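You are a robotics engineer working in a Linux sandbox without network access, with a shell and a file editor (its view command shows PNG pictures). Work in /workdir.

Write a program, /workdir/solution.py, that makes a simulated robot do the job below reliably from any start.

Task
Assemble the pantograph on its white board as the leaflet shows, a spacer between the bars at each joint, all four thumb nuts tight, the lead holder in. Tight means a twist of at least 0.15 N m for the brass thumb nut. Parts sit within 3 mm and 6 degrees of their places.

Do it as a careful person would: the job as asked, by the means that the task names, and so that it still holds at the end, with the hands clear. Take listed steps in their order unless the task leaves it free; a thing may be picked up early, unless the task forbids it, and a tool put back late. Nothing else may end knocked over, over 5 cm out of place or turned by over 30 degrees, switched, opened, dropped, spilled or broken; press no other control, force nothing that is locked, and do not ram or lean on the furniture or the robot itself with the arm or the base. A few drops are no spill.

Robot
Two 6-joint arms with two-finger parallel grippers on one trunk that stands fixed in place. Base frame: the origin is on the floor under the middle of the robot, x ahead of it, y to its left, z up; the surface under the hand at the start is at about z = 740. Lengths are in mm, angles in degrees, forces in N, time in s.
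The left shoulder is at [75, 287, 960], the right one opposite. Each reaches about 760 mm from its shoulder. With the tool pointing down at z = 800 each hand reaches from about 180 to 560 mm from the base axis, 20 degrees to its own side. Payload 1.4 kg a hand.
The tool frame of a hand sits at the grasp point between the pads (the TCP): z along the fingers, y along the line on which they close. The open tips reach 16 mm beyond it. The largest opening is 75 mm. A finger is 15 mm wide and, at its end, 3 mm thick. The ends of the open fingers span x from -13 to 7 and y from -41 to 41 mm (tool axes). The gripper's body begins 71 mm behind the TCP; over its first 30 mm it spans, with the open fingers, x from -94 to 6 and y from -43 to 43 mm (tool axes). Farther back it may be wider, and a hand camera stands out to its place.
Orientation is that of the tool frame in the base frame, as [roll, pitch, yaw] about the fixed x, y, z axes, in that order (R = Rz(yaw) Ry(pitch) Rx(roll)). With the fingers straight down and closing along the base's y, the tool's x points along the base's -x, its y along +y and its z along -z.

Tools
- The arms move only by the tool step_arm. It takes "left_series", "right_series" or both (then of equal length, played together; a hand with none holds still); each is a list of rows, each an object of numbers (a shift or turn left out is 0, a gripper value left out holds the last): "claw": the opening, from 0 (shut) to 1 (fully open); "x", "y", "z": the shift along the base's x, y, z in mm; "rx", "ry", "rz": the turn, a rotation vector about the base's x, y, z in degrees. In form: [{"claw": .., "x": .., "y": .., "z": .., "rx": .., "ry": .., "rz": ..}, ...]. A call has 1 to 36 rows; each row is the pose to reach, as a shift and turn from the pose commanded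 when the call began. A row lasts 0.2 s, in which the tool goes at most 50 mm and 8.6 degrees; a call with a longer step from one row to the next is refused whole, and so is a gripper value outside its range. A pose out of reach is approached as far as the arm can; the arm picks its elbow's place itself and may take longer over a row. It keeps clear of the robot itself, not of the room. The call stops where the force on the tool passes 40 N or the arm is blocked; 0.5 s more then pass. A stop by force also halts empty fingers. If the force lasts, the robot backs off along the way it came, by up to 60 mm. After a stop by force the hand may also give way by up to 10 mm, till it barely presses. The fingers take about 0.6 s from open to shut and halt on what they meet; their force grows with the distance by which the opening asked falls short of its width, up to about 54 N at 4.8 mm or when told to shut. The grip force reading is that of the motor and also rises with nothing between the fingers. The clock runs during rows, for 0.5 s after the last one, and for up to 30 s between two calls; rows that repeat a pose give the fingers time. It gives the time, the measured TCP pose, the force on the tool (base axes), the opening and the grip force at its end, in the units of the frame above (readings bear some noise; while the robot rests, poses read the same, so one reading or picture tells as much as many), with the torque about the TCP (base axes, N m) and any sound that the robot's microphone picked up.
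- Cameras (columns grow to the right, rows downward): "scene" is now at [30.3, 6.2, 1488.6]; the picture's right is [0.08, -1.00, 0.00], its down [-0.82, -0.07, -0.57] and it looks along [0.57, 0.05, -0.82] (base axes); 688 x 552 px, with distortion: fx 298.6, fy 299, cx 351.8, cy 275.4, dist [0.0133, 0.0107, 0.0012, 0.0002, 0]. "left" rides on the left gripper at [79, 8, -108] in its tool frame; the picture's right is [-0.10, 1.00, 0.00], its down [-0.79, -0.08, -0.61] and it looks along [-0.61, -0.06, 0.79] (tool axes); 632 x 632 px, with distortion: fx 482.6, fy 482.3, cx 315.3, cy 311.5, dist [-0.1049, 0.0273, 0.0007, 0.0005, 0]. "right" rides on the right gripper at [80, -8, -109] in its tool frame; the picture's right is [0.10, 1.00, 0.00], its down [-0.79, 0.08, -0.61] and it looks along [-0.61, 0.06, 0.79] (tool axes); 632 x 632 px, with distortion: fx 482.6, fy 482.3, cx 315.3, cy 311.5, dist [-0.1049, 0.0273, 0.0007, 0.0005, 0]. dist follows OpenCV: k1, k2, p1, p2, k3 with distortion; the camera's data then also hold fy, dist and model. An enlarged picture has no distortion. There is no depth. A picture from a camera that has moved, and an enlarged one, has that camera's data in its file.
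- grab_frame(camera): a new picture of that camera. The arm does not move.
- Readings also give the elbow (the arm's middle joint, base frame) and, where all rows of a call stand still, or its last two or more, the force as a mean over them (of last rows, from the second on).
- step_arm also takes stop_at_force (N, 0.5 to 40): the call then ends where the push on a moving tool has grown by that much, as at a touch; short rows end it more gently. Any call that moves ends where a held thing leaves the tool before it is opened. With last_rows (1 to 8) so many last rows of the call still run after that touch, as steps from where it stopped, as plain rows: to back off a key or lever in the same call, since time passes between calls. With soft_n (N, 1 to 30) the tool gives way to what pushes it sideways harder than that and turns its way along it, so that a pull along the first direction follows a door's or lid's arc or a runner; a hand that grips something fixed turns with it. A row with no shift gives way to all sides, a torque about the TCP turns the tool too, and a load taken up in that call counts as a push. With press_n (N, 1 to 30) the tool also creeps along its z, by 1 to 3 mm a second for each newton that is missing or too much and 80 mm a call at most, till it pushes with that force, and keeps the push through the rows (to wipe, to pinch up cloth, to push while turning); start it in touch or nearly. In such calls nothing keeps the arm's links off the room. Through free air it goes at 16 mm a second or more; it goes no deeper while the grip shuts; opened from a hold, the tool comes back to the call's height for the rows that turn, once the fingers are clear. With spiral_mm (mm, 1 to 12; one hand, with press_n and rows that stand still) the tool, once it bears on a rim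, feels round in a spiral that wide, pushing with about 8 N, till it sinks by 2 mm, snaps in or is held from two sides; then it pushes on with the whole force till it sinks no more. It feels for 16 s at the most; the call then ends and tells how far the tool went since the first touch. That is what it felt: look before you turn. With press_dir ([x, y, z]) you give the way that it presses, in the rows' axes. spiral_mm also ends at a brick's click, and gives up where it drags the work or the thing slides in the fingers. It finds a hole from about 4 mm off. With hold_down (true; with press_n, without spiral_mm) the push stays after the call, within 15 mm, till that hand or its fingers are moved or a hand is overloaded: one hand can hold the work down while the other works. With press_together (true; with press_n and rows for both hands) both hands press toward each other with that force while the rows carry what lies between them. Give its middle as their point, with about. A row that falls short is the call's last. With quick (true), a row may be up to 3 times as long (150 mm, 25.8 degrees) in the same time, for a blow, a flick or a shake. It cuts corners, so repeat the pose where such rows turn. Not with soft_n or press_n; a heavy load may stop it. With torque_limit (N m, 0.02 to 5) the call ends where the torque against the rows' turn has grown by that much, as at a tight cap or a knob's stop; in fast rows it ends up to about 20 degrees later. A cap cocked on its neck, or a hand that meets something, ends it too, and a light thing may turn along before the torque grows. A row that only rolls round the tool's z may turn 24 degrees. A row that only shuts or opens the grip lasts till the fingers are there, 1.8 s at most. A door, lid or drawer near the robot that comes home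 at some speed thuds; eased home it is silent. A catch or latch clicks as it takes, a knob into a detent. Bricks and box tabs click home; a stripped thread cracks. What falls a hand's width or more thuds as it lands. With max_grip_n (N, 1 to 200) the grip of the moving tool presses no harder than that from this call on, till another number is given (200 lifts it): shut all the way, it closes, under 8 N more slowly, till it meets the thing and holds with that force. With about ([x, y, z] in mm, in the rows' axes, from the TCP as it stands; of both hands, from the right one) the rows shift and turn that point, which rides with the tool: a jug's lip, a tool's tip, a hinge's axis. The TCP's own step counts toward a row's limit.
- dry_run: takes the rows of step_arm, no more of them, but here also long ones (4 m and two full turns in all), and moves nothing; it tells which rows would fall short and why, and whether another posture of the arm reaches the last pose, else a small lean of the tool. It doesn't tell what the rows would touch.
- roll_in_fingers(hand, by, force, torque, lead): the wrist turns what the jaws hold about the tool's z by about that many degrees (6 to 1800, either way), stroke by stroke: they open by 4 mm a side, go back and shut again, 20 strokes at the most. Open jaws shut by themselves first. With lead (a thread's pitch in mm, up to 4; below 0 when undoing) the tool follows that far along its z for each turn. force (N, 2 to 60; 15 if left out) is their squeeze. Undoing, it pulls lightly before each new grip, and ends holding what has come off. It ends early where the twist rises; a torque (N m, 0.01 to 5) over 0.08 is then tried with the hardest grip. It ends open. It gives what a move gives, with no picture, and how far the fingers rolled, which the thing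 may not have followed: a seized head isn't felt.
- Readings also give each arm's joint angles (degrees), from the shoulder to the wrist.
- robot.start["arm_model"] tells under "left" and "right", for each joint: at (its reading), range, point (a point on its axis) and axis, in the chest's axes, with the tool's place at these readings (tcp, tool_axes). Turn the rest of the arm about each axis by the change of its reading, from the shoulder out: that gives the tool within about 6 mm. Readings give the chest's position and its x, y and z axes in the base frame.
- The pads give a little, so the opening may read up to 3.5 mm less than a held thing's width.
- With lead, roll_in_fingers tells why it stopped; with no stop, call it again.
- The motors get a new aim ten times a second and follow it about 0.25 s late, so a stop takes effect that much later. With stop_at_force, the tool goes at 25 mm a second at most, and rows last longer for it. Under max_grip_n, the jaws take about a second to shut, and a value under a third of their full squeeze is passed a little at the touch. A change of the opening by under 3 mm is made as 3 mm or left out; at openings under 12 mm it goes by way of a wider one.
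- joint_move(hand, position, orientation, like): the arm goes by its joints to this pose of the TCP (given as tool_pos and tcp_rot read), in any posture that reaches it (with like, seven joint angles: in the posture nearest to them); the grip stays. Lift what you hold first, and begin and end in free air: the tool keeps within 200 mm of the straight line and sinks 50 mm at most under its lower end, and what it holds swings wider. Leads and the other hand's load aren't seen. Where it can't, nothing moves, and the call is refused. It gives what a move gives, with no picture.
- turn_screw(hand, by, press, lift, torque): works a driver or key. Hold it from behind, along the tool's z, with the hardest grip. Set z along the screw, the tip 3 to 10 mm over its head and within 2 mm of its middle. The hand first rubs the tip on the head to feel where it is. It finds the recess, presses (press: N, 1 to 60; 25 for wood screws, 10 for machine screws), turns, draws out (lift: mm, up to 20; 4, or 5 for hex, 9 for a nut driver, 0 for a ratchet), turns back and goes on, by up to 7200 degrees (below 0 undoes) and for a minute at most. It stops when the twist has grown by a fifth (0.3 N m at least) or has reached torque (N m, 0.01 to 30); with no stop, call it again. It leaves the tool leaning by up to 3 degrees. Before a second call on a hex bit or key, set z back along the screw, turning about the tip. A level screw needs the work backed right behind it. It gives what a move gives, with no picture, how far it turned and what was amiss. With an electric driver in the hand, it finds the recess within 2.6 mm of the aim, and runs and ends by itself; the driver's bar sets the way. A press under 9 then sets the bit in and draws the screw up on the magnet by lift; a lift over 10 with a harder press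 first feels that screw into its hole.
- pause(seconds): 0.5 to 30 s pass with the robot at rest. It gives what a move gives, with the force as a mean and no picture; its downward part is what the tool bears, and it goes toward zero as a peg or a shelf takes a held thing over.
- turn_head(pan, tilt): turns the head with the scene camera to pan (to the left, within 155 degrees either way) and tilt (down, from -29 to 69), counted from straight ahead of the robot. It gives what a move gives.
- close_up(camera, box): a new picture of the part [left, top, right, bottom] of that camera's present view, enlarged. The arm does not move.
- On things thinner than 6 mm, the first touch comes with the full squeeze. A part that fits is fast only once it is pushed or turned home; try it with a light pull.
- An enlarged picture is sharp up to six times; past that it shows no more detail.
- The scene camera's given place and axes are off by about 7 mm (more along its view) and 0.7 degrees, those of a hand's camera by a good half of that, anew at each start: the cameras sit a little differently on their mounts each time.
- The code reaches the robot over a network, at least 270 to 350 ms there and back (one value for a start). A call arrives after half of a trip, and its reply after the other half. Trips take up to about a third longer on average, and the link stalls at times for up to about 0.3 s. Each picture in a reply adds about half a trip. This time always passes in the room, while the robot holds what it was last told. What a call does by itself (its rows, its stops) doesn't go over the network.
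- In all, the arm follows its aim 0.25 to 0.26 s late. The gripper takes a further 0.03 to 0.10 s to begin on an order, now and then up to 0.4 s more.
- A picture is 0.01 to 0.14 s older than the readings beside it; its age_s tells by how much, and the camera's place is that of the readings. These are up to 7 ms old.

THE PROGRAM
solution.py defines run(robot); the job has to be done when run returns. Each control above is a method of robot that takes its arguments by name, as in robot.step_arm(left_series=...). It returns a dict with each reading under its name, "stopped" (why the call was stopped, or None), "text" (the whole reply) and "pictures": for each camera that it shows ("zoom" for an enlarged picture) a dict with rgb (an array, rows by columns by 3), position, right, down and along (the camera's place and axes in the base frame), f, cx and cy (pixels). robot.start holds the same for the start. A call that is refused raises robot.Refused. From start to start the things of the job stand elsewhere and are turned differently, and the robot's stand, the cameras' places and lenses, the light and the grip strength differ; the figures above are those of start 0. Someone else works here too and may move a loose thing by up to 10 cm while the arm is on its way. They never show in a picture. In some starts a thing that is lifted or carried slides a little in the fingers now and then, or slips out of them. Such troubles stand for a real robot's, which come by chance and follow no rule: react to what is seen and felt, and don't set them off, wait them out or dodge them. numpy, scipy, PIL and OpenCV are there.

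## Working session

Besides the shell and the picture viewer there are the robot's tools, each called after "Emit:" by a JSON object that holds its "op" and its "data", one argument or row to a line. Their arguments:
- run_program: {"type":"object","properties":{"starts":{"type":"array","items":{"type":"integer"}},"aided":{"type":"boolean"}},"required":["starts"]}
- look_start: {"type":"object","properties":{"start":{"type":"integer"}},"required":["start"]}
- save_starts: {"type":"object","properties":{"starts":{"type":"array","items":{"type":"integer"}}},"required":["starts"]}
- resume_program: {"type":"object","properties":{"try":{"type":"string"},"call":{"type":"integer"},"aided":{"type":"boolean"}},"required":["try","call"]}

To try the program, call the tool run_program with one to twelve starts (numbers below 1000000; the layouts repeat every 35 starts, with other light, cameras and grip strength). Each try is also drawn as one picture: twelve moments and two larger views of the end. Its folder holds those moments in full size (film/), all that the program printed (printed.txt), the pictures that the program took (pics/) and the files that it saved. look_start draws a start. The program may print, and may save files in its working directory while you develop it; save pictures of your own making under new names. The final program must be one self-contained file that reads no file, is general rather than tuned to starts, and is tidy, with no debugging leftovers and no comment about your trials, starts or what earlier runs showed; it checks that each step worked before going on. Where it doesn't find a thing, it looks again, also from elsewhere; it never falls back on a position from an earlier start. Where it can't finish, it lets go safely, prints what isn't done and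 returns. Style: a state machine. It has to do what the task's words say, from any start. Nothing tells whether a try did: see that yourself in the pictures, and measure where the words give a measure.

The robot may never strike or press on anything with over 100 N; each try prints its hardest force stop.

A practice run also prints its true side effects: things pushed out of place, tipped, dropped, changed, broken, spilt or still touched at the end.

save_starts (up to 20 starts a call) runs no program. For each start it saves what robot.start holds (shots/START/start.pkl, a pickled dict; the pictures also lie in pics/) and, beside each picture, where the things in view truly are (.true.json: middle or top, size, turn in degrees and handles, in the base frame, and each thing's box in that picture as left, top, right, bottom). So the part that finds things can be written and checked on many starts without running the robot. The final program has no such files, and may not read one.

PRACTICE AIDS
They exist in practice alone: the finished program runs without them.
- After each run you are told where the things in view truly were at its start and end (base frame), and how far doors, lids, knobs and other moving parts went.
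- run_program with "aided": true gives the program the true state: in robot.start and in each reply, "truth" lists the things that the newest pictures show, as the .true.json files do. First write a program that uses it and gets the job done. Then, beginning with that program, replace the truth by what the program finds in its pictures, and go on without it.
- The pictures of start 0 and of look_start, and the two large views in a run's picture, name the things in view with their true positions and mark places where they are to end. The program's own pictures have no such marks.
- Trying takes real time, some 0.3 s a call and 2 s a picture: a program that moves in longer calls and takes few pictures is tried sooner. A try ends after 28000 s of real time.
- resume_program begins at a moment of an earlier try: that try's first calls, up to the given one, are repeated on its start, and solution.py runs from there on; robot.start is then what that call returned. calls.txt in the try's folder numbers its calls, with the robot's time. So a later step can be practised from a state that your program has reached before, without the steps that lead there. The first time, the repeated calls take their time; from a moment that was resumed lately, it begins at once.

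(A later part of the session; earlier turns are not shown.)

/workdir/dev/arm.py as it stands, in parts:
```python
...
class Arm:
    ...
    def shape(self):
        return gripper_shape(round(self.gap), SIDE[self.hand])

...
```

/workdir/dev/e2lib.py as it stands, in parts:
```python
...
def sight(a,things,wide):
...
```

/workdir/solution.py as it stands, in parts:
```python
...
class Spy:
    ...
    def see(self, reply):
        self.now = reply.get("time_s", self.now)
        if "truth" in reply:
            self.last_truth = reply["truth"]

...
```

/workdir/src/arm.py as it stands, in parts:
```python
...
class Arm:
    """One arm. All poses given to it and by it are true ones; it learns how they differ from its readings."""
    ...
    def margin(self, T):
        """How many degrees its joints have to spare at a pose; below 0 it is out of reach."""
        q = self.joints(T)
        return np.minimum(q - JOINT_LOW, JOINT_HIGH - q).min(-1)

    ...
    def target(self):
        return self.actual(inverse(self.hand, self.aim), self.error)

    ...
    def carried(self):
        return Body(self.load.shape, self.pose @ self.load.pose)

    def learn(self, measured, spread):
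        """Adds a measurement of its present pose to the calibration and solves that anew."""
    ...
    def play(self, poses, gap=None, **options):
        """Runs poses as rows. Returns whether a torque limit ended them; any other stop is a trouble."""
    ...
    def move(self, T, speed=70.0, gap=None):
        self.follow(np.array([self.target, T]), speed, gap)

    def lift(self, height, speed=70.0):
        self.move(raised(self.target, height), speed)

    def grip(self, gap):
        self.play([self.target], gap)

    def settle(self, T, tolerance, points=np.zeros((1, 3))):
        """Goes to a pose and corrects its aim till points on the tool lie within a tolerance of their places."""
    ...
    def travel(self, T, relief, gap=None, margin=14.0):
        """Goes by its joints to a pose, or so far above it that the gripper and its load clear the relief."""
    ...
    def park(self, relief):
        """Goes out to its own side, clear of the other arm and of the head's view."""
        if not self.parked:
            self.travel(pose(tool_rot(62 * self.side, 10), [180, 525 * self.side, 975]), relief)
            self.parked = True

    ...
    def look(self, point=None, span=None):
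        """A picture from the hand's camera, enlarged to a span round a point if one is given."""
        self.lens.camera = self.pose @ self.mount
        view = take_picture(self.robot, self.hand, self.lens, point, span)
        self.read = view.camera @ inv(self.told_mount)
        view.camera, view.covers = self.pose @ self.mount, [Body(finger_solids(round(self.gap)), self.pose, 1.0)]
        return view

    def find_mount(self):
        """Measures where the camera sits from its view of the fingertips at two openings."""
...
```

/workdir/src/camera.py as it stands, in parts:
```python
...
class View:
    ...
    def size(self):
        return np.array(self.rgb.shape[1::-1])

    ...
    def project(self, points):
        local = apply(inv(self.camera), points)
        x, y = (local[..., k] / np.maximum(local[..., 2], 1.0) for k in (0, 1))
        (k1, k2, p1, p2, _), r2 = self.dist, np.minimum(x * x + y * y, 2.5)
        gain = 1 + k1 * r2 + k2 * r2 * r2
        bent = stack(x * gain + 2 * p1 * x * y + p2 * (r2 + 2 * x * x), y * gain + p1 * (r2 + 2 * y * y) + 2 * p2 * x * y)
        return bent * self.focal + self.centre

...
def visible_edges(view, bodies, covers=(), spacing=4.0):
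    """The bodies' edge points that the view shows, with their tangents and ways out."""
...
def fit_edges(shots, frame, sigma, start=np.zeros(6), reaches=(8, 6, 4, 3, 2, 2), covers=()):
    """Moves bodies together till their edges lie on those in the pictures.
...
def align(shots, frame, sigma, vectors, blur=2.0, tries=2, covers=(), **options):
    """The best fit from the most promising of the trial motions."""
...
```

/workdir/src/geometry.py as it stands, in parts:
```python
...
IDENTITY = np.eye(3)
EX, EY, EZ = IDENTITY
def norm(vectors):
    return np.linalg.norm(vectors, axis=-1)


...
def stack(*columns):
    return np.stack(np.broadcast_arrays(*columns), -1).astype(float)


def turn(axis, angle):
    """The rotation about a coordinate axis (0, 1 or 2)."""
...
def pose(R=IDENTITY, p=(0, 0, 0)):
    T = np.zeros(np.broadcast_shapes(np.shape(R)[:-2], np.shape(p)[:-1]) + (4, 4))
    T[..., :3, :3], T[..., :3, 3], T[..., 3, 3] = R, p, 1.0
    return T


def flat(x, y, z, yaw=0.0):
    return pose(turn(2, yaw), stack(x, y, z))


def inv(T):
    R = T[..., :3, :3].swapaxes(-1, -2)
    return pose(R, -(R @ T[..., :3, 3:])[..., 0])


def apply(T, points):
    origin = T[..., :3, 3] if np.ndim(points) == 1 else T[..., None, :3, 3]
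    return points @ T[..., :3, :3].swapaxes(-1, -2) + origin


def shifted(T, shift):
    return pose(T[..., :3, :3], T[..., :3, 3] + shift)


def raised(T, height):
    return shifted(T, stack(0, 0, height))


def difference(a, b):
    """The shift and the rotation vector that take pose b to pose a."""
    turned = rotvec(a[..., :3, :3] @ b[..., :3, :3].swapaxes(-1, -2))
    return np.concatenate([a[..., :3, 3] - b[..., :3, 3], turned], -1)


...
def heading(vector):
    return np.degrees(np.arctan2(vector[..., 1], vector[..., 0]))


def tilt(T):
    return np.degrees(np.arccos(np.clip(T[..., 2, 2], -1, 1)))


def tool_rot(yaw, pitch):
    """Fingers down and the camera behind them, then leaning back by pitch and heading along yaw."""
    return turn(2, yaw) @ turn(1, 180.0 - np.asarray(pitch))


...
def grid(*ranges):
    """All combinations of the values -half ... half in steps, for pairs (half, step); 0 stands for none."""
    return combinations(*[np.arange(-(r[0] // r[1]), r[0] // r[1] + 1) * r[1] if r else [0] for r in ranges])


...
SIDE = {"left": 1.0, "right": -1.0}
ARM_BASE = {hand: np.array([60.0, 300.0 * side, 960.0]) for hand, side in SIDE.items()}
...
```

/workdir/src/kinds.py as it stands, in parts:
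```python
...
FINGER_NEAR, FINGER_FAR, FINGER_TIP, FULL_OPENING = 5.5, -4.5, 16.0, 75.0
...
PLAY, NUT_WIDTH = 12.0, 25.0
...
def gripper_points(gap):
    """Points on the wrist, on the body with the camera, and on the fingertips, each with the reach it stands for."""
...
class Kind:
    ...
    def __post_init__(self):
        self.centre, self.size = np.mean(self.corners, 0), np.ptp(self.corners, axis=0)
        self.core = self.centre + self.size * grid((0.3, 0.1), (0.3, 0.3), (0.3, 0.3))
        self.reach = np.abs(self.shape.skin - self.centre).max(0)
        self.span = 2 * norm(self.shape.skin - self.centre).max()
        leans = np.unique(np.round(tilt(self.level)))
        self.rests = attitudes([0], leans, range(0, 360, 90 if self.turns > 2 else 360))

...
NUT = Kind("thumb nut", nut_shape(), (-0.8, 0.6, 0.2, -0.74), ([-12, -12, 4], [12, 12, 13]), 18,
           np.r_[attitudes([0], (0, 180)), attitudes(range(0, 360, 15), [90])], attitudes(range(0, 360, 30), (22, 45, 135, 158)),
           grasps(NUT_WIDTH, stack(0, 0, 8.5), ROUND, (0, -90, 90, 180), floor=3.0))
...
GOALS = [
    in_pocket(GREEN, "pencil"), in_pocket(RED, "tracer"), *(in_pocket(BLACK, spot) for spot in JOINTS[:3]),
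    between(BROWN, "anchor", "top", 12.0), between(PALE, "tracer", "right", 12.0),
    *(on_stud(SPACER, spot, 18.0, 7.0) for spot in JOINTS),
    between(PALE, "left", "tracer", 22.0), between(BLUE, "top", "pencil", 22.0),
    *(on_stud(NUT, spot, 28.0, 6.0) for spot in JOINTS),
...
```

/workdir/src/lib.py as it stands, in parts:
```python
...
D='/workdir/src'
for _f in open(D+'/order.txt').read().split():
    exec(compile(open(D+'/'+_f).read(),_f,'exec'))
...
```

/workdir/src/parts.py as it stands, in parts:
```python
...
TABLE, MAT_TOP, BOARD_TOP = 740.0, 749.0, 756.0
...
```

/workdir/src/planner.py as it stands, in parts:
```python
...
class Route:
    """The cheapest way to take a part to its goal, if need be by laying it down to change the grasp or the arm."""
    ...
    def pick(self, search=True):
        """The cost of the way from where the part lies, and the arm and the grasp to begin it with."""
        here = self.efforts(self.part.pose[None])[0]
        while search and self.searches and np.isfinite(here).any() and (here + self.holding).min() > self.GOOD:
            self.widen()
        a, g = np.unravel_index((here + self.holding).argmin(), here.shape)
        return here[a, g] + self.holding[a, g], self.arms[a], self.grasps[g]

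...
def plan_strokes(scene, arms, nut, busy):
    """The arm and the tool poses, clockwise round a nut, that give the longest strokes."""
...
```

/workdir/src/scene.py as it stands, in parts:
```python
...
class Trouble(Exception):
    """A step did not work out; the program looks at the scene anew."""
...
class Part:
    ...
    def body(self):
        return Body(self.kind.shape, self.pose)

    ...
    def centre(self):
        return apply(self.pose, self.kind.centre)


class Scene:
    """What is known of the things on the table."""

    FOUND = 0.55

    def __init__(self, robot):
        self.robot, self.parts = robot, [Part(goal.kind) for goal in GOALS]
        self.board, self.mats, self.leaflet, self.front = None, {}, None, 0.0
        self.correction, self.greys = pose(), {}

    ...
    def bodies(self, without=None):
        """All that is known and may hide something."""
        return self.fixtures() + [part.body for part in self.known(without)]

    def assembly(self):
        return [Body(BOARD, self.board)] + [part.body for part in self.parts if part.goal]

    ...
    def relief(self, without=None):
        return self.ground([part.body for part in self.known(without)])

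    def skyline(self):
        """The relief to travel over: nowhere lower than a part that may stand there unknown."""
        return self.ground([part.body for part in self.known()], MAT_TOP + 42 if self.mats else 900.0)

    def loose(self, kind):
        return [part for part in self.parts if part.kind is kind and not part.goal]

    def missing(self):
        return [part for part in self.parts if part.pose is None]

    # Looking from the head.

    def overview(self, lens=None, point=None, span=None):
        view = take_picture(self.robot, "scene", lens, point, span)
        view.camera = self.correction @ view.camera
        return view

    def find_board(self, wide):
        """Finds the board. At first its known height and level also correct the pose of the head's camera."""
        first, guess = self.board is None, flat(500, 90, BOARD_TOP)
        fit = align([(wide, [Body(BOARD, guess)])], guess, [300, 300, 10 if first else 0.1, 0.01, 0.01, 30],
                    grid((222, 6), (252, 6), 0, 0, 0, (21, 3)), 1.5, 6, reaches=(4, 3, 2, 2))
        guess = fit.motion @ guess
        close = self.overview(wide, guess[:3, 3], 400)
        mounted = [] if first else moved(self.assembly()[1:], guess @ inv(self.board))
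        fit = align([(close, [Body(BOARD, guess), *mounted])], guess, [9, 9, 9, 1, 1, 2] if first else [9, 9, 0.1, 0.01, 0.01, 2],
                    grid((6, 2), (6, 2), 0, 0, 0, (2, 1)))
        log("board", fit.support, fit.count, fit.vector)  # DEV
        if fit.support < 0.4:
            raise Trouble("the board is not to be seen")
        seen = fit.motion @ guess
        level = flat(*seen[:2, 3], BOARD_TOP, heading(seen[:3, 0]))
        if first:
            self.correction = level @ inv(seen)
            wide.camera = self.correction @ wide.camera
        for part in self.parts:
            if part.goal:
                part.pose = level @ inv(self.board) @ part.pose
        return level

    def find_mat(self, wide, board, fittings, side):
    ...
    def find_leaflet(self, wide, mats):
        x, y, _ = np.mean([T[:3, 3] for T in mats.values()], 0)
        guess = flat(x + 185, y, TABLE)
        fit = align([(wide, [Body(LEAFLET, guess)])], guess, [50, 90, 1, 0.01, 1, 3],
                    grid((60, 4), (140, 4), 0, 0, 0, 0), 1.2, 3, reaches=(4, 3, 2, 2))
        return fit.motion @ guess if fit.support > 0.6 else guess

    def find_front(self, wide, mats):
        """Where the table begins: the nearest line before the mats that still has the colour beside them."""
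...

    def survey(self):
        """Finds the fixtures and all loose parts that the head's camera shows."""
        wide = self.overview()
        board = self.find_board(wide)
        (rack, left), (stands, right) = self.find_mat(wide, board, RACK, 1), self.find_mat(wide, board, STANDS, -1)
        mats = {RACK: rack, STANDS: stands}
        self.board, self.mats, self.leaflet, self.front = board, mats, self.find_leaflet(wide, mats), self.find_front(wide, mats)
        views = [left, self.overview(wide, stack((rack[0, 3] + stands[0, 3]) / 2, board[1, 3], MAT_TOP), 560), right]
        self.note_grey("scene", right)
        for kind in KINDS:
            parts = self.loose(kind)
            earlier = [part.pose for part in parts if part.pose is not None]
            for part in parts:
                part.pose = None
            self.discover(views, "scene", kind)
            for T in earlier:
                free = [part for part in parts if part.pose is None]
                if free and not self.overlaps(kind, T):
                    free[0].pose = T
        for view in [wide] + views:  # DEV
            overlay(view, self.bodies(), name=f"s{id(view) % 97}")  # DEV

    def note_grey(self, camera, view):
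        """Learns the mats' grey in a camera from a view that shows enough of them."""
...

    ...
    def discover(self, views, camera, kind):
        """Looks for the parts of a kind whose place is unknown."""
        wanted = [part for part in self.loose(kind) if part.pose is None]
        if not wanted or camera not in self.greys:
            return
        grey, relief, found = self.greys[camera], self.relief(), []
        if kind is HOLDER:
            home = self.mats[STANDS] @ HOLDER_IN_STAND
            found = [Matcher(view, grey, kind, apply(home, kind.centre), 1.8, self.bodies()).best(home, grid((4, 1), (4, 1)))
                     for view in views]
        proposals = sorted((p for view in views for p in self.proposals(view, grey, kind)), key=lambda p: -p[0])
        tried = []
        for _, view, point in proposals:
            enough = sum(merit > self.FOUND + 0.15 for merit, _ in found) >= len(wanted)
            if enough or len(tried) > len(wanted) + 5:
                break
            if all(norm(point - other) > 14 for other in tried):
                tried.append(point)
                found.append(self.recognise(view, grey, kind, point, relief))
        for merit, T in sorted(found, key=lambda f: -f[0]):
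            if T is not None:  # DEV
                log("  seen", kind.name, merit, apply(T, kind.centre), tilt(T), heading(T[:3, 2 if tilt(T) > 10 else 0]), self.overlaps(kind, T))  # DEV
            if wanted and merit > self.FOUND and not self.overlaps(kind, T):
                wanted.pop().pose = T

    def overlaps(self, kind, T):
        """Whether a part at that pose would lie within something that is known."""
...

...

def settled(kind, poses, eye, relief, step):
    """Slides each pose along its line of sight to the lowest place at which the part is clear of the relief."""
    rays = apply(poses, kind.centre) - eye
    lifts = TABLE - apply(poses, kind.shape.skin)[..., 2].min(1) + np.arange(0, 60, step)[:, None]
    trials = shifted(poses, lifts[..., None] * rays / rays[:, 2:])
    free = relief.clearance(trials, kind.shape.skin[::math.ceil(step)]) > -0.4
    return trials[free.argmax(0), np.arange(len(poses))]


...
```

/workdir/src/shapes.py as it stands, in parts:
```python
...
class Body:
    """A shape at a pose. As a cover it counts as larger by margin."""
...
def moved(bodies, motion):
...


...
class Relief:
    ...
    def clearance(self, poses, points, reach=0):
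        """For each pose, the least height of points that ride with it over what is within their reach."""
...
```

```bash
cd /workdir/src; cat > sight.py <<'EOF'
# ---------------------------------------------------------------- close looks from a hand

def refit(view, bodies, frame, sigma, vectors, covers=()):
    """Aligns bodies from trial motions that lie about a millimetre apart, whatever the view's enlargement."""
    scale = view.scale(frame[:3, 3])
    reaches = np.round(np.geomspace(max(1.3 * scale, 6), 2, 7)).astype(int)
    return align([(view, bodies)], frame, sigma, vectors, max(1.5, 0.5 * scale), 3, covers, reaches=reaches)


def calibrate(scene, arm):
    """Learns an arm's errors from views of the board in various postures."""
    postures = ((0, 20, 110, 0, 5), (-50, -60, 60, 35, 15), (-50, -30, 60, -40, -10), (-10, 0, 55, 0, 35),
                (40, 40, 60, -30, 20), (40, 0, 70, 30, 25), (20, 60, 70, 70, 0), (20, 60, 70, -70, 0))
    arm.samples, steps = [], np.arange(25)
    for x, y, z, yaw, pitch in postures:
        point, rough = apply(scene.board, [x, y * arm.side, z]), len(arm.samples) < 2
        inward = turn(2, arm.bearing(point)) @ -EX
        trials = pose(tool_rot(arm.bearing(point) + yaw, np.minimum(pitch + 2.5 * steps, 44)), point + 8 * steps[:, None] * inward)
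        arm.travel(trials[(arm.margin(trials) > 10).argmax()], scene.skyline(), margin=40.0 if rough else 16.0)
        if arm.mount is arm.told_mount:
            arm.find_mount()
            arm.grip(FULL_OPENING)
        view = arm.look()
        vectors = grid((22, 2), (22, 2), (8, 8), 0, 0, (6, 2)) if rough else grid((10, 1), (10, 1), 0, 0, 0, (2, 1))
        fit = align([(view, scene.assembly())], pose(view.camera[:3, :3], arm.pose[:3, 3]), [9, 9, 9, 5, 5, 5], vectors,
                    3.0 if rough else 2.0, 4, scene.bodies(), reaches=(14, 10, 8, 6, 4, 3, 2, 2))
        log(arm.hand, "sight", difference(inv(fit.motion) @ arm.pose, arm.pose), fit.spread, fit.support, fit.count)  # DEV
        overlay(view, moved(scene.assembly(), fit.motion))  # DEV
        if fit.support > 0.5:
            arm.learn(inv(fit.motion) @ arm.pose, 2 * fit.spread)
            view.camera = inv(fit.motion) @ view.camera
            scene.note_grey(arm.hand, view)
    log(arm.hand, "error", arm.error, scene.greys)  # DEV
    if len(arm.samples) < 5:
        arm.samples = []
        raise Trouble(f"the {arm.hand} camera did not find the board often enough")


def sight_loose(scene, arm, part):
    """The pose in which the hand sees a loose part near its known place, or None."""
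    kind, frame = part.kind, pose(p=part.centre)
    leans = np.abs(tilt(part.pose) - tilt(kind.level)[:, None]).min() > 5
    view, step = arm.look(part.centre, kind.span + 30), min(6.0, 120 / kind.span)
    fit = refit(view, [part.body], frame, [6, 6, 2, 8, 8, 8] if leans else [6, 6, 2, 0.3, 0.3, 8],
                grid((10, 1), (10, 1), 0, 0, 0, (3 * step, step)), scene.bodies(part))
    log("loose", kind.name, fit.vector, fit.support, fit.count, versus(fit.motion @ part.pose, kind))  # DEV
    overlay(view, moved([part.body], fit.motion), scene.bodies(part))  # DEV
    return fit.motion @ part.pose if fit.support > 0.55 else None


def sight_load(arm, kind, view=None):
    """Measures how the part lies between the fingers."""
    view, step = view or arm.look(apply(arm.carried.pose, kind.centre), kind.span + 20), min(4.0, 240 / kind.span)
    fit = refit(view, [arm.carried], arm.pose @ pose(p=11 * EZ), [4, 2, 4, 4, 10, 4], grid((7, 1), (1, 1), (7, 1), 0, (12, step), 0))
    log("load", kind.name, fit.vector, fit.support, fit.count, versus(fit.motion @ arm.carried.pose, kind))  # DEV
    overlay(view, moved([arm.carried], fit.motion))  # DEV
    if fit.support < 0.4:
        raise Trouble(f"the {kind.name} is not to be seen between the fingers")
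    arm.load.pose = inv(arm.pose) @ fit.motion @ arm.carried.pose


def sight_board(scene, arm):
    """The pose in which the hand sees the board, and that view. The scene follows if the board has shifted."""
    view, covers = arm.look(), scene.bodies() + ([arm.carried] if arm.load else [])
    fit = refit(view, scene.assembly(), pose(p=stack(*arm.pose[:2, 3], BOARD_TOP)), [4, 4, 2, 0.3, 0.3, 1.5],
                grid((8, 1), (8, 1), 0, 0, 0, (2, 0.5)), covers)
    log("board", fit.vector, fit.support, fit.count)  # DEV
    overlay(view, moved(scene.assembly(), fit.motion), covers)  # DEV
    if fit.support < 0.45:
        raise Trouble("the board is not where it was")
    seen = fit.motion @ scene.board
    scene.move_board(seen)
    return seen, view


def sight_seat(scene, arm, kind, seat):
    """Measures the held part, and the pose of its seat (given on the board) by the board and by what bears it."""
    board, view = sight_board(scene, arm)
    seat, mounted = board @ seat, moved(scene.assembly()[1:], board @ inv(scene.board))
    if kind.long:
        sight_load(arm, kind, view)
        return seat
    view = arm.look(apply(arm.carried.pose, kind.centre * [0, 0, 0.3]), 1.3 * kind.span + 20)
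    sight_load(arm, kind, view)
    bearers = [body for body in mounted if norm((body.pose - seat)[:2, 3]) < 5][:1]
    if bearers:
        fit = fit_edges([(view, bearers)], seat, [0.5, 0.5, 0.2, 0.01, 0.01, 1], reaches=(10, 7, 5, 3, 2), covers=[arm.carried, *mounted])
        log("bearer", fit.vector, fit.support, fit.count)  # DEV
        overlay(view, moved(bearers, fit.motion), [arm.carried, *mounted], name="b")  # DEV
        if fit.support > 0.5 and norm(fit.vector[:2]) < 2:
            return shifted(seat, (fit.motion @ seat - seat)[:3, 3])
    return seat


def sight_mounted(scene, arm, part):
    """The pose in which the hand sees a part at or above its seat, or None."""
    view = arm.look(part.centre + 4 * EZ, part.kind.span + 30)
    vectors = grid((1, 1), (1, 1), (9, 1), 0, (6, 1) if part.kind.long else 0, 0) + [0, 0, 7, 0, 0, 0]
    fit = refit(view, [part.body], part.pose, [1, 1, 8, 3, 4, 2], vectors, scene.bodies(part))
    log("mounted", part.kind.name, fit.vector, fit.support, fit.count, versus(fit.motion @ part.pose, part.kind))  # DEV
    overlay(view, moved([part.body], fit.motion), scene.bodies(part))  # DEV
    return fit.motion @ part.pose if fit.support > 0.45 else None
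EOF
cat > job.py <<'EOF'
# ---------------------------------------------------------------- the job

class State(Enum):
    SURVEY = auto()
    CALIBRATE = auto()
    CHOOSE = auto()
    SEEK = auto()
    FETCH = auto()
    LAY_DOWN = auto()
    INSERT = auto()
    CHECK = auto()
    TIGHTEN = auto()
    RECOVER = auto()
    FINISH = auto()
    DONE = auto()


class Job:
    """The state machine. Each state is the method of its name, which returns the next state."""

    PATIENCE = 14
    NUDGES = ((0, 0), (0, 0), (1.2, 0), (-1.2, 0), (0, 1), (0, -1), (2.3, 0), (-2.3, 0), (1.2, 1), (-1.2, -1), (1.2, -1), (-1.2, 1))

    def __init__(self, robot):
        self.robot, self.scene, self.arms = robot, Scene(robot), [Arm(robot, hand) for hand in SIDE]
        self.state, self.arm, self.troubles = State.SURVEY, self.arms[0], 0
        self.route = self.grasp = self.origin = self.destination = None

    def run(self):
        while self.state is not State.DONE:
            checkpoint(self)  # DEV
            try:
                self.state = getattr(self, self.state.name.lower())()
            except (Trouble, self.robot.Refused) as trouble:
                print(f"{self.state.name.lower()}: {trouble}")
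                log("TROUBLE", self.state.name, trouble)  # DEV
                self.troubles += 1
                self.state = State.RECOVER if self.troubles < self.PATIENCE + 3 else State.DONE
        for goal in self.open_goals():
            print(f"not done: {goal.name}")

    def open_goals(self):
        done = [part.goal for part in self.scene.parts if part.kind is not NUT or part.tight]
        return [goal for goal in GOALS if goal not in done]

    def use(self, arm):
        """Makes room for an arm, or for the head's view."""
        for other in self.arms:
            if other is not arm:
                other.park(self.scene.skyline())
        self.arm = arm or self.arm

    def clear(self):
        """Lifts the hand in use over everything."""
        self.arm.travel(self.arm.target, self.scene.skyline())

    def let_go(self):
        self.arm.load = None
        self.arm.grip(self.grasp.width + PLAY)

    # The states.

    def survey(self):
        self.use(None)
        if self.scene.board is None:
            self.robot.turn_head(pan=(0, 8, -8)[self.troubles % 3], tilt=(56, 50)[self.troubles % 2])
        self.scene.survey()
        return State.CHOOSE if all(arm.samples for arm in self.arms) else State.CALIBRATE

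    def calibrate(self):
        for arm in self.arms:
            self.use(arm)
            calibrate(self.scene, arm)
        self.use(None)
        if norm(difference(self.scene.find_board(self.scene.overview()), self.scene.board)) > 2:
            self.arm.samples = []
            raise Trouble("the board has been moved")
        return State.CHOOSE

    def choose(self):
        goal = next(iter(self.open_goals()), None)
        if goal is None:
            return State.FINISH
        if any(part.goal is goal for part in self.scene.parts):
            return State.TIGHTEN
        parts = self.scene.loose(goal.kind)
        routes = [Route(self.scene, self.arms, part, goal) for part in parts if part.pose is not None]
        for self.route in sorted(routes, key=lambda route: route.pick(search=False)[0] + route.part.failures):
            if np.isfinite(self.route.pick()[0]):
                return State.FETCH
        if len(routes) < len(parts):
            return State.SEEK
        raise Trouble(f"there is no way to take a {goal.kind.name} to its place")

    def seek(self):
        """Looks over the table from the hands for parts that the head does not see."""
        scene, kind = self.scene, self.open_goals()[0].kind
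        middle, missing = np.mean([T[:3, 3] for T in scene.mats.values()], 0), len(scene.missing())
        for y, x in itertools.product((-300, -120, -470, 60, 240, 420), (90, -70)):
            point = middle + [x, y, 0]
            arm = min(self.arms, key=lambda arm: norm(point - ARM_BASE[arm.hand]))
            bearing, steps = arm.bearing(point) + 25 * (self.troubles % 3 - 1), np.arange(20)
            trials = flat(*point, bearing) @ pose(tool_rot(0, 2.0 * steps), stack(-50 - 8 * steps, 0, 130))
            self.use(arm)
            arm.travel(trials[(arm.margin(trials) > 5).argmax()], scene.skyline(), FULL_OPENING)
            view = arm.look()
            scene.note_grey(arm.hand, view)
            scene.discover([view], arm.hand, kind)
            overlay(view, scene.bodies())  # DEV
            if len(scene.missing()) < missing:
                return State.CHOOSE
        raise Trouble(f"a {kind.name} is not to be found")

    def fetch(self):
        scene, route, part = self.scene, self.route, self.route.part
        cost, arm, self.grasp = route.pick()
        log("FETCH", route.goal.name, arm.hand, "cost", cost, "at", part.centre, "lean", 180 - tilt(part.pose @ self.grasp.tool), "width", self.grasp.width)  # DEV
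        if np.isinf(cost):
            return State.CHOOSE
        self.use(arm)
        arm.travel(part.pose @ self.grasp.tool, scene.skyline(), self.grasp.width + PLAY)
        seen = sight_loose(scene, arm, part)
        if seen is None or (norm(difference(seen, part.pose).reshape(2, 3)) > [7, 12]).any():
            return self.lost(part, seen)
        tool = seen @ self.grasp.tool
        arm.move(raised(tool, arm.target[2, 3] - tool[2, 3]))
        arm.settle(tool, 1.3)
        if route.relief.clearance(part.pose @ self.grasp.tool, *gripper_points(self.grasp.width)[2]) < 2.0 and part.kind.size[2] < 5:
            arm.lift(-3.5, 10.0)
            arm.lift(arm.pose[2, 3] - arm.target[2, 3] + 1.0)
        self.origin = arm.target
        arm.grip(0.0)
        log("gripped", arm.gap, difference(arm.pose, tool))  # DEV
        if not max(self.grasp.width - 4.5, 1.5) < arm.gap < self.grasp.width + 3.5:
            part.failures += 1
            self.let_go()
            raise Trouble(f"the fingers missed the {part.kind.name}")
        arm.load, part.pose = Body(part.kind.shape, inv(shifted(tool, (arm.pose - tool)[:3, 3] @ (IDENTITY - np.outer(tool[:3, 1], tool[:3, 1])))) @ seen), None
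        self.clear()
        sight_load(arm, part.kind)
        self.destination, is_goal = route.place(arm, self.grasp.width)
        return State.INSERT if is_goal else State.LAY_DOWN

    def lost(self, part, seen):
        """Deals with a part that is not as it was thought to lie."""
        scene, arm = self.scene, self.arm
        part.failures += 1
        scene.doubted.append(part.body)
        part.pose = seen
        if seen is None:
            arm.travel(raised(arm.target, 60), scene.skyline(), FULL_OPENING)
            scene.discover([arm.look()], arm.hand, part.kind)
        if part.pose is None or part.failures > 3:
            raise Trouble(f"the {part.kind.name} is not where it was")
        return State.CHOOSE

    def lay_down(self):
        arm, part = self.arm, self.route.part
        log("LAY", apply(self.destination, part.kind.centre), tilt(self.destination), heading(self.destination[:3, 0]))  # DEV
        arm.travel(self.destination @ inv(arm.load.pose), self.scene.skyline())
        sight_load(arm, part.kind)
        tool = self.destination @ inv(arm.load.pose)
        arm.move(raised(tool, arm.target[2, 3] - tool[2, 3]))
        arm.move(raised(tool, 6.0))
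        arm.lift(-9.0, 15.0)
        arm.lift(max(arm.pose[2, 3] - arm.target[2, 3], 0.0))
        self.let_go()
        part.pose = self.destination
        self.clear()
        return State.FETCH

    def insert(self):
        """Lowers the part onto its seat in steps; where it meets something, it backs off, looks and tries beside."""
        scene, arm, goal = self.scene, self.arm, self.route.goal
        place = raised(inv(scene.board) @ self.destination, -goal.drop)
        ends = stack([-1, 1], 0, 0) * (goal.kind.reach[0] - 12)
        log("INSERT", goal.name, "lean", 180 - tilt(self.destination @ inv(arm.load.pose)))  # DEV
        arm.travel(raised(self.destination, goal.depth - goal.drop) @ inv(arm.load.pose), scene.skyline())
        height = goal.depth + 3.0
        if arm.carried.pose[2, 3] > self.destination[2, 3] + goal.depth + 25:
            arm.move(raised(sight_seat(scene, arm, goal.kind, place), height + 5) @ inv(arm.load.pose))
        for nudge in self.NUDGES:
            seat = sight_seat(scene, arm, goal.kind, place)
            tool = shifted(seat, turn(2, arm.bearing(seat[:3, 3])) @ [*nudge, height]) @ inv(arm.load.pose)
            arm.settle(tool, 0.55, apply(arm.load.pose, ends))
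            while height > goal.drop:
                lower = max(min(height, goal.depth) - 6.5, goal.drop)
                press = 3.0 if lower == goal.drop else 0.0
                arm.lift(lower - press - height, 15.0)
                if goal.kind.long:
                    sight_load(arm, goal.kind)
                over = (apply(arm.carried.pose, ends) - apply(seat, ends))[:, 2].max() - lower
                log("  step", nudge, lower, "over", over, "off", difference(arm.carried.pose, seat), status(arm))  # DEV
                if over > 2.6:
                    arm.lift(height - lower + press)
                    break
                height = lower
            else:
                arm.lift(max(arm.pose[2, 3] - arm.target[2, 3], 0.0))
                self.let_go()
                self.route.part.pose, self.route.part.goal = raised(scene.board @ place, goal.drop * (goal.kind is NUT)), goal
                self.clear()
                return State.CHECK
        self.route.part.failures += 1
        raise Trouble(f"the {goal.kind.name} does not go in")

    def check(self):
        """Makes sure that the part just let go sits in its place."""
        scene, arm, part = self.scene, self.arm, self.route.part
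        for attempt in range(2):
            if attempt:
                arm.travel(raised(arm.target, 30), scene.skyline(), FULL_OPENING)
            board = sight_board(scene, arm)[0] if attempt else scene.board
            seen = sight_mounted(scene, arm, part)
            seen = None if seen is None else scene.board @ inv(board) @ seen
            if seen is not None and part.fits(seen):
                self.troubles = 0
                return State.CHOOSE
        part.goal, part.pose = None, seen
        part.failures += 1
        raise Trouble(f"the {part.kind.name} does not sit in its place")

    def tighten(self):
        """Runs a nut down stroke by stroke till it binds, then twists it slowly till it holds twice."""
        scene, nut = self.scene, next(part for part in self.scene.parts if part.kind is NUT and part.goal and not part.tight)
        arm, stroke = plan_strokes(scene, self.arms, nut, self.arm)
        log("TIGHTEN", nut.goal.name, arm.hand, len(stroke), 180 - tilt(stroke[0]))  # DEV
        self.use(arm)
        arm.travel(nut.pose @ stroke[len(stroke) // 2], scene.skyline(), NUT_WIDTH + PLAY)
        seat = sight_board(scene, arm)[0] @ nut.goal.seat
        height, at, held = np.clip(nut.pose[2, 3] - seat[2, 3], 0, nut.goal.drop), len(stroke) // 2, 0
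        arm.move(raised(seat, height) @ stroke[at])
        binding, turned = False, 0.0
        while held < 2:
            begin = max(len(stroke) // 2 - 6, 0) if binding else 0
            back = np.linspace(at, begin, abs(at - begin) // 4 + 2).round().astype(int)
            arm.play(raised(seat, height) @ stroke[[*back, begin]], quick=True)
            arm.grip(0.0)
            if abs(arm.gap - NUT_WIDTH + 1.5) > 3:
                raise Trouble("the fingers missed the nut")
            rows = stroke[begin:begin + 13] if binding else stroke[begin::2]
            rows = np.stack([rows, flat(0, 0, 0, -2.0) @ rows], 1).reshape(-1, 4, 4)[:-1] if binding else rows
            start = arm.pose
            stopped = arm.play(raised(seat, height - (2.5 if binding else 1.0)) @ rows, torque_limit=0.18 if binding else 0.1)
            angle = -(heading((arm.pose @ inv(start))[:3, 0]) - 20) % 360 - 20
            log("  stroke", angle, stopped, "height", height, status(arm))  # DEV
            arm.grip(NUT_WIDTH + PLAY - 2)
            at, turned = int(np.clip(begin + angle / 4, 0, len(stroke) - 1)), turned + angle
            height, held = max(height - angle / 360, 0.0), held + 1 if stopped and binding and (angle < 14 or not held) else 0
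            nut.pose, binding = raised(scene.board @ nut.goal.seat, height), stopped
            if turned > 9 * 360:
                raise Trouble("the nut turns without binding")
        nut.pose = scene.board @ nut.goal.seat
        self.clear()
        seen = sight_mounted(scene, arm, nut)
        if seen is None or not nut.fits(seen):
            raise Trouble("the nut binds above its seat")
        nut.tight, self.troubles = True, 0
        return State.CHOOSE

    def recover(self):
        """Frees the hand, putting back what it still holds, and then looks at the scene anew."""
        arm = self.arm
        if arm.load and arm.gap > 1.5:
            self.clear()
            arm.travel(self.origin, self.scene.skyline())
            arm.move(self.origin, 40.0)
        if arm.load:
            self.let_go()
        elif arm.gap < NUT_WIDTH + 3 and not arm.parked:
            arm.grip(arm.gap + PLAY)
        return State.SURVEY if self.troubles < self.PATIENCE else State.FINISH

    def finish(self):
        self.use(None)
        return State.DONE


def run(robot):
    robot = spy(robot)  # DEV
    return resume(robot).run()  # DEV
    Job(robot).run()
EOF
python3 - <<'EOF'
p='/workdir/src/kinds.py'; s=open(p).read()
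s=s.replace("""        leans = np.unique""","""        self.long = self.size[0] > 100
        leans = np.unique""")
open(p,'w').write(s)
p='/workdir/src/scene.py'; s=open(p).read()
s=s.replace("""        return apply(self.pose, self.kind.centre)

""","""        return apply(self.pose, self.kind.centre)

    def fits(self, seen):
        \"\"\"Whether a pose in which it is seen is as good as its own.\"\"\"
        ends = self.kind.centre + np.diag(self.kind.reach * [1, 0, 1])
        miss = apply(seen, np.r_[ends, 2 * self.kind.centre - ends]) - apply(self.pose, np.r_[ends, 2 * self.kind.centre - ends])
        return norm(miss[1, :2]) < 3.0 and np.abs(miss[:, 2]).max() < 2.5 and tilt(seen) < 6

""",1)
s=s.replace("self.correction, self.greys = pose(), {}","self.correction, self.greys, self.doubted = pose(), {}, []")
s=s.replace("""        level = flat(*seen[:2, 3], BOARD_TOP, heading(seen[:3, 0]))
        if first:
            self.correction = level @ inv(seen)
            wide.camera = self.correction @ wide.camera
        for part in self.parts:
            if part.goal:
                part.pose = level @ inv(self.board) @ part.pose
        return level
""","""        if first:
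            self.correction = levelled(seen) @ inv(seen)
            wide.camera = self.correction @ wide.camera
        return levelled(seen)
""")
s=s.replace("""    # Looking from the head.
""","""    def move_board(self, seen):
        for part in self.parts:
            if part.goal:
                part.pose = levelled(seen) @ inv(self.board) @ part.pose
        self.board = levelled(seen)

    # Looking from the head.
""")
s=s.replace("""        self.board, self.mats, self.leaflet, self.front = board, mats, self.find_leaflet(wide, mats), self.find_front(wide, mats)
""","""        self.move_board(board)
        self.mats, self.leaflet, self.front = mats, self.find_leaflet(wide, mats), self.find_front(wide, mats)
""")
s=s.replace("""def settled(kind,""","""def levelled(board):
    return flat(*board[:2, 3], BOARD_TOP, heading(board[:3, 0]))


def settled(kind,""")
s=s.replace("merit > self.FOUND + 0.15","merit > self.FOUND + 0.1")
open(p,'w').write(s)
EOF
echo "geometry.py shapes.py camera.py parts.py kinds.py scene.py arm.py planner.py sight.py job.py" > order.txt
cat > harness.py <<'EOF'
import pickle as _pickle
import glob as _glob
import traceback as _traceback
import time as _time


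class Spy:
    """Dev only: counts calls, keeps a log, saves and loads checkpoints."""
    def __init__(self, robot):
        self._robot, self.calls, self.start, self.Refused = robot, RESUME[1] if RESUME else 0, robot.start, robot.Refused
        self.file, self.raw = open("log.txt", "a"), open("raw.txt", "a")
        self.now, self.last_truth, self.reply, self.t0 = robot.start.get("time_s", 0), [], robot.start, _time.time()

    def __getattr__(self, name):
        if name.startswith("__"):
            raise AttributeError(name)
        method = getattr(self._robot, name)
        def call(**k):
            self.calls += 1
            reply = method(**k)
            self.now = reply.get("time_s", self.now)
            if name in ("grab_frame", "close_up"):
                self.last_truth = reply.get("truth", [])
            else:
                self.reply = reply
            plain = ("time_s", "chest", "head pan") + tuple(h + k for h in ("left", "right") for k in (
                "_tool_pos", "_tcp_rot", "_wrist_force", "_mean force", "_ft_torque", "_finger_gap", "_grip_force", "_joint angles", "_elbow", " joints allow"))
            odd = [l for l in reply["text"].split("\n") if l.strip() and not l.startswith(plain + ("stops so far",)) and "torque grew" not in l] if name not in ("grab_frame", "close_up") else []
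            if odd:
                log("TEXT", name, odd)
            hands = [h for h in ("left", "right") if h + "_series" in k or k.get("hand") == h]
            print(self.calls, self.now, name, {q: (len(v) if q.endswith("series") else v) for q, v in k.items()},
                  *[reply.get(h + q) for h in hands for q in ("_tool_pos", "_tcp_rot", "_wrist_force", "_ft_torque", "_finger_gap", "_grip_force")], file=self.raw, flush=True)
            return reply
        return call


def log(*a):
    np.set_printoptions(suppress=True, linewidth=250, precision=1)
    a = [round(float(v), 2) if isinstance(v, (float, np.floating)) else v for v in a]
    print(f"[{SPY.calls} {SPY.now:.0f}s]", *a, file=SPY.file, flush=True)


def status(arm):
    return "F" + str(SPY.reply.get(arm.hand + "_wrist_force")) + " T" + str(SPY.reply.get(arm.hand + "_ft_torque")) + f" gap {arm.gap}"


def versus(T, kind):
    """The estimate minus the truth, both relative to the board."""
    try:
        skin = kind.shape.skin
        centre = apply(T, (skin.min(0) + skin.max(0)) / 2)
        board = [t for t in SPY.last_truth if t["name"] == "pantograph board"]
        if board:
            SPY.board = flat(*board[0]["centre"][:2], BOARD_TOP, board[0]["yaw"] + 90)
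        things = [t for t in SPY.last_truth if t["name"].split()[-1] == kind.name.split()[-1]]
        if not things:
            return ""
        centre = apply(SPY.board @ inv(SPY.job.scene.board), centre)
        t = min(things, key=lambda t: norm(centre - t["centre"]))
        return f"truth {t['centre']} tilt {t['tilt']} yaw {t['yaw']} d {(centre - t['centre']).round(1)} mytilt {tilt(T):.1f}"
    except Exception as e:
        return ""


def _names():
    named = {id(v): k for k, v in globals().items() if isinstance(v, (Shape, Kind)) or isinstance(v, type) and v.__module__ == Spy.__module__}
    named.update({id(g): f"GOALS[{i}]" for i, g in enumerate(GOALS)})
    named.update({id(v.shape): f"{k}.shape" for k, v in globals().items() if isinstance(v, Kind)})
    named.update({id(s): f"State.{s.name}" for s in State})
    return named


def checkpoint(job):
    SPY.job = job
    log("==", job.state.name, f"real {_time.time() - SPY.t0:.0f} cpu {_time.process_time():.0f}")
    named = _names()
    class P(_pickle.Pickler):
        def persistent_id(self, o):
            if isinstance(o, Spy):
                return "SPY"
            if id(o) in named:
                return named[id(o)]
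            if isinstance(o, Relief):
                return "None"
            if isinstance(o, np.ndarray) and o.ndim == 3 and o.shape[0] > 400 and o.shape[1] > 400:
                return f"np.zeros({o.shape}, np.uint8)"
    with open(f"state_{SPY.calls:04d}_{job.state.name}.pkl", "wb") as f:
        P(f).dump(job)


def load_state(path):
    class U(_pickle.Unpickler):
        def persistent_load(self, key):
            return eval(key)
    job = U(open(path, "rb")).load()
    if job.route is not None:
        job.route.relief = job.scene.relief(job.route.part)
    return job


class Runner:
    def __init__(self, job):
        self.job = job

    def run(self):
        try:
            self.job.run()
        except Exception:
            log("CRASH", _traceback.format_exc())
            raise
        log("END", [g.name for g in self.job.open_goals()])


def resume(robot):
    if not RESUME:
        return Runner(Job(robot))
    job = load_state(sorted(_glob.glob(f"/workdir/runs/{RESUME[0]}/state_{RESUME[1]:04d}_{RESUME[2]}*.pkl"))[0])
    if RESUME[3:]:
        exec(RESUME[3], globals(), dict(job=job))
    return Runner(job)


def spy(robot):
    global SPY
    SPY = Spy(robot)
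    return SPY


def overlay(view, things, covers=(), name=""):
    img = ((view.rgb / 255.) ** 0.8 * 255).astype(np.uint8)
    for u in view.project(visible_edges(view, things, covers)[0]):
        cv2.circle(img, (int(u[0] * 16), int(u[1] * 16)), 12, (255, 0, 255), -1, cv2.LINE_AA, 4)
    cv2.imwrite(f"ov_{SPY.calls:04d}{name}.jpg", img[..., ::-1], [cv2.IMWRITE_JPEG_QUALITY, 80])
EOF
cat > build.py <<'EOF'
"""build.py final | dev [TRY CALL STATE [code]]"""
import sys
D = '/workdir/src/'
text = "\n\n\n".join(open(D + f).read().strip("\n") for f in open(D + 'order.txt').read().split()) + "\n"
if sys.argv[1] == 'final':
    text = "".join(l for l in text.splitlines(True) if not l.rstrip().endswith("# DEV"))
else:
    a = sys.argv[2:]
    text += "\n\nRESUME = " + repr((a[0], int(a[1]), *a[2:]) if a else None) + "\n" + open(D + 'harness.py').read()
compile(text, 'solution.py', 'exec')
open('/workdir/solution.py', 'w').write(text)
print(len(text.splitlines()), 'lines')
EOF
python3 build.py dev; python3 -m pyflakes /workdir/solution.py 2>&1 | head; df -h /workdir | tail -1
```

```text
1902 lines
python3.13: No module named pyflakes
/dev/vda        252G  2.2G   80G   3% /
```

```bash
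cd /workdir/src; python3 - <<'EOF'
p='/workdir/src/job.py'; s=open(p).read()
s=s.replace("raised(scene.board @ place, goal.drop * (goal.kind is NUT)), goal","raised(scene.board @ goal.seat, goal.drop * (goal.kind is NUT)), goal")
open(p,'w').write(s)
p='/workdir/src/scene.py'; s=open(p).read()
s=s.replace("""            if wanted and merit > self.FOUND and not self.overlaps(kind, T):
                wanted.pop().pose = T
""","""            if wanted and merit > self.FOUND and not self.overlaps(kind, T) and not (camera == "scene" and self.doubts(kind, T)):
                wanted.pop().pose = T

    def doubts(self, kind, T):
        \"\"\"Whether a hand has looked in vain for such a part in that pose.\"\"\"
        return any(body.shape is kind.shape and norm((body.pose - T)[:3, 3]) < 6 and abs(tilt(body.pose) - tilt(T)) < 12
                   for body in self.doubted)
""")
open(p,'w').write(s)
EOF
python3 build.py dev
```

```text
1907 lines
```

Emit:
{"op": "run_program", "data": {
  "starts": [31,23],
  "aided": true
}}

```text
start 31: the program ran to its end; ended at 3009 s after 1387 calls; force stops 0; side effects: none; picture: runs/021_start31/film.png
truly, at the start (base frame, mm): pantograph board middle [428.0, 90.0, 763.0], turned -88.0 degrees; long brown bar middle [403.0, 375.0, 764.0], turned 0.0 degrees; short pale bar middle [403.0, 435.0, 764.0], turned 0.0 degrees; long blue bar middle [403.0, 493.0, 764.0], turned 0.0 degrees; short pale bar middle [403.0, 317.0, 764.0], turned 0.0 degrees; black pivot middle [257.0, -288.0, 772.0], turned 164.0 degrees; white spacer middle [378.0, -125.0, 759.0], turned -90.0 degrees; black pivot middle [414.0, -168.0, 772.0], turned 128.0 degrees; white spacer middle [378.0, -180.0, 759.0], turned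 -90.0 degrees; black pivot middle [483.0, -102.0, 772.0], turned 136.0 degrees; white spacer middle [378.0, -235.0, 759.0], turned -90.0 degrees; red tracer pivot middle [513.0, -197.0, 772.0], turned 107.0 degrees; white spacer middle [378.0, -290.0, 759.0], turned -90.0 degrees; green pencil socket middle [541.0, -270.0, 769.0], turned -135.0 degrees; orange lead holder middle [521.0, -235.0, 803.0], turned -90.0 degrees; brass thumb nut middle [298.0, -125.0, 755.0], turned -90.0 degrees
truly, at the end (base frame, mm): pantograph board middle [428.0, 90.0, 763.0], turned -88.0 degrees; long brown bar middle [433.0, 151.0, 771.0], turned -32.0 degrees; short pale bar middle [401.0, 107.0, 781.0], turned 53.0 degrees; long blue bar middle [437.0, 29.0, 781.0], turned -144.0 degrees; short pale bar middle [404.0, 77.0, 767.0], turned -32.0 degrees; black pivot middle [449.0, 47.0, 766.0], turned 69.0 degrees; white spacer middle [525.0, 93.0, 776.0], turned -37.0 degrees; black pivot middle [525.0, 93.0, 773.0], turned -180.0 degrees; red tracer pivot middle [357.0, 104.0, 766.0], turned -22.0 degrees; green pencil socket middle [349.0, -35.0, 770.0], turned -88.0 degrees; orange lead holder middle [522.0, -234.0, 803.0], turned -90.0 degrees; brass thumb nut middle [525.0, 93.0, 790.0], turned -60.0 degrees; brass thumb nut middle [433.0, 151.0, 790.0], turned -73.0 degrees; brass thumb nut middle [437.0, 28.0, 791.0], turned -147.0 degrees; brass thumb nut middle [299.0, -290.0, 755.0], turned -90.0 degrees; bar board middle [403.0, 405.0, 750.0], turned -90.0 degrees
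check: the black pivot does not sit in its place
check: the black pivot does not sit in its place
check: the black pivot does not sit in its place
check: the black pivot does not sit in its place
check: the black pivot does not sit in its place
check: the black pivot does not sit in its place
fetch: the black pivot is not where it was
fetch: the black pivot is not where it was
fetch: the black pivot is not where it was
fetch: the black pivot is not where it was
check: the black pivot does not sit in its place
check: the black pivot does not sit in its place
check: the black pivot does not sit in its place
check: the spacer does not sit in its place
check: the spacer does not sit in its place
check: the spacer does not sit in its place
fetch: the fingers missed the spacer
tighten: the nut binds above its seat
tighten: the nut binds above its seat
tighten: the nut binds above its seat
check: the thumb nut does not sit in its place
check: the thumb nut does not sit in its place
fetch: the thumb nut is not where it was
check: the thumb nut does not sit in its place
check: the thumb nut does not sit in its place
check: the thumb nut does not sit in its place
fetch: the thumb nut is not where it was
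fetch: the thumb nut is not where it was
check: the thumb nut does not sit in its place
check: the thumb nut does not sit in its place
fetch: the thumb nut is not where it was
fetch: the thumb nut is not where it was
check: the thumb nut does not sit in its place
check: the thumb nut does not sit in its place
not done: thumb nut on the right joint
not done: thumb nut on the tracer joint
not done: lead holder in the socket

start 23: the program ran to its end; ended at 1922 s after 862 calls; force stops 0; side effects: none; picture: runs/021_start23/film.png
truly, at the start (base frame, mm): pantograph board middle [533.0, -5.0, 763.0], turned -88.0 degrees; long brown bar middle [553.0, 275.0, 764.0], turned 0.0 degrees; short pale bar middle [553.0, 335.0, 764.0], turned 0.0 degrees; long blue bar middle [553.0, 393.0, 764.0], turned 0.0 degrees; short pale bar middle [553.0, 217.0, 764.0], turned 0.0 degrees; black pivot middle [697.0, -186.0, 772.0], turned 160.0 degrees; white spacer middle [528.0, -225.0, 759.0], turned -90.0 degrees; black pivot middle [688.0, -403.0, 772.0], turned -35.0 degrees; white spacer middle [528.0, -280.0, 759.0], turned -90.0 degrees; black pivot middle [489.0, -187.0, 772.0], turned -1.0 degrees; white spacer middle [528.0, -335.0, 759.0], turned -90.0 degrees; red tracer pivot middle [619.0, -312.0, 772.0], turned 98.0 degrees; white spacer middle [528.0, -390.0, 759.0], turned -90.0 degrees; green pencil socket middle [573.0, -418.0, 769.0], turned 68.0 degrees; orange lead holder middle [670.0, -335.0, 803.0], turned -90.0 degrees; brass thumb nut middle [448.0, -225.0, 755.0], turned -90.0 degrees
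truly, at the end (base frame, mm): pantograph board middle [533.0, -5.0, 763.0], turned -88.0 degrees; long brown bar middle [537.0, 51.0, 775.0], turned -56.0 degrees; short pale bar middle [496.0, -36.0, 771.0], turned -33.0 degrees; long blue bar middle [488.0, -31.0, 780.0], turned 176.0 degrees; short pale bar middle [503.0, 1.0, 773.0], turned 9.0 degrees; black pivot middle [542.0, -66.0, 773.0], turned -179.0 degrees; white spacer middle [598.0, -39.0, 783.0], turned -145.0 degrees; black pivot middle [537.0, 51.0, 775.0], turned 1.0 degrees; white spacer middle [542.0, -66.0, 776.0], turned -137.0 degrees; black pivot middle [598.0, -38.0, 780.0], turned -6.0 degrees; white spacer middle [536.0, 50.0, 780.0], turned -114.0 degrees; red tracer pivot middle [450.0, -7.0, 773.0], turned -178.0 degrees; white spacer middle [450.0, -7.0, 776.0], turned -56.0 degrees; green pencil socket middle [478.0, -208.0, 759.0], turned -98.0 degrees; orange lead holder middle [670.0, -335.0, 803.0], turned -90.0 degrees; brass thumb nut middle [597.0, -38.0, 797.0], turned 176.0 degrees
tighten: the nut turns without binding
tighten: the fingers missed the nut
tighten: the nut binds above its seat
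tighten: the fingers missed the nut
tighten: the fingers missed the nut
tighten: the board is not where it was
tighten: the fingers missed the nut
tighten: the fingers missed the nut
tighten: the board is not where it was
tighten: the board is not where it was
tighten: the board is not where it was
tighten: the board is not where it was
tighten: the board is not where it was
tighten: the board is not where it was
not done: thumb nut on the top joint
not done: thumb nut on the left joint
not done: thumb nut on the right joint
not done: thumb nut on the tracer joint
not done: lead holder in the socket
```

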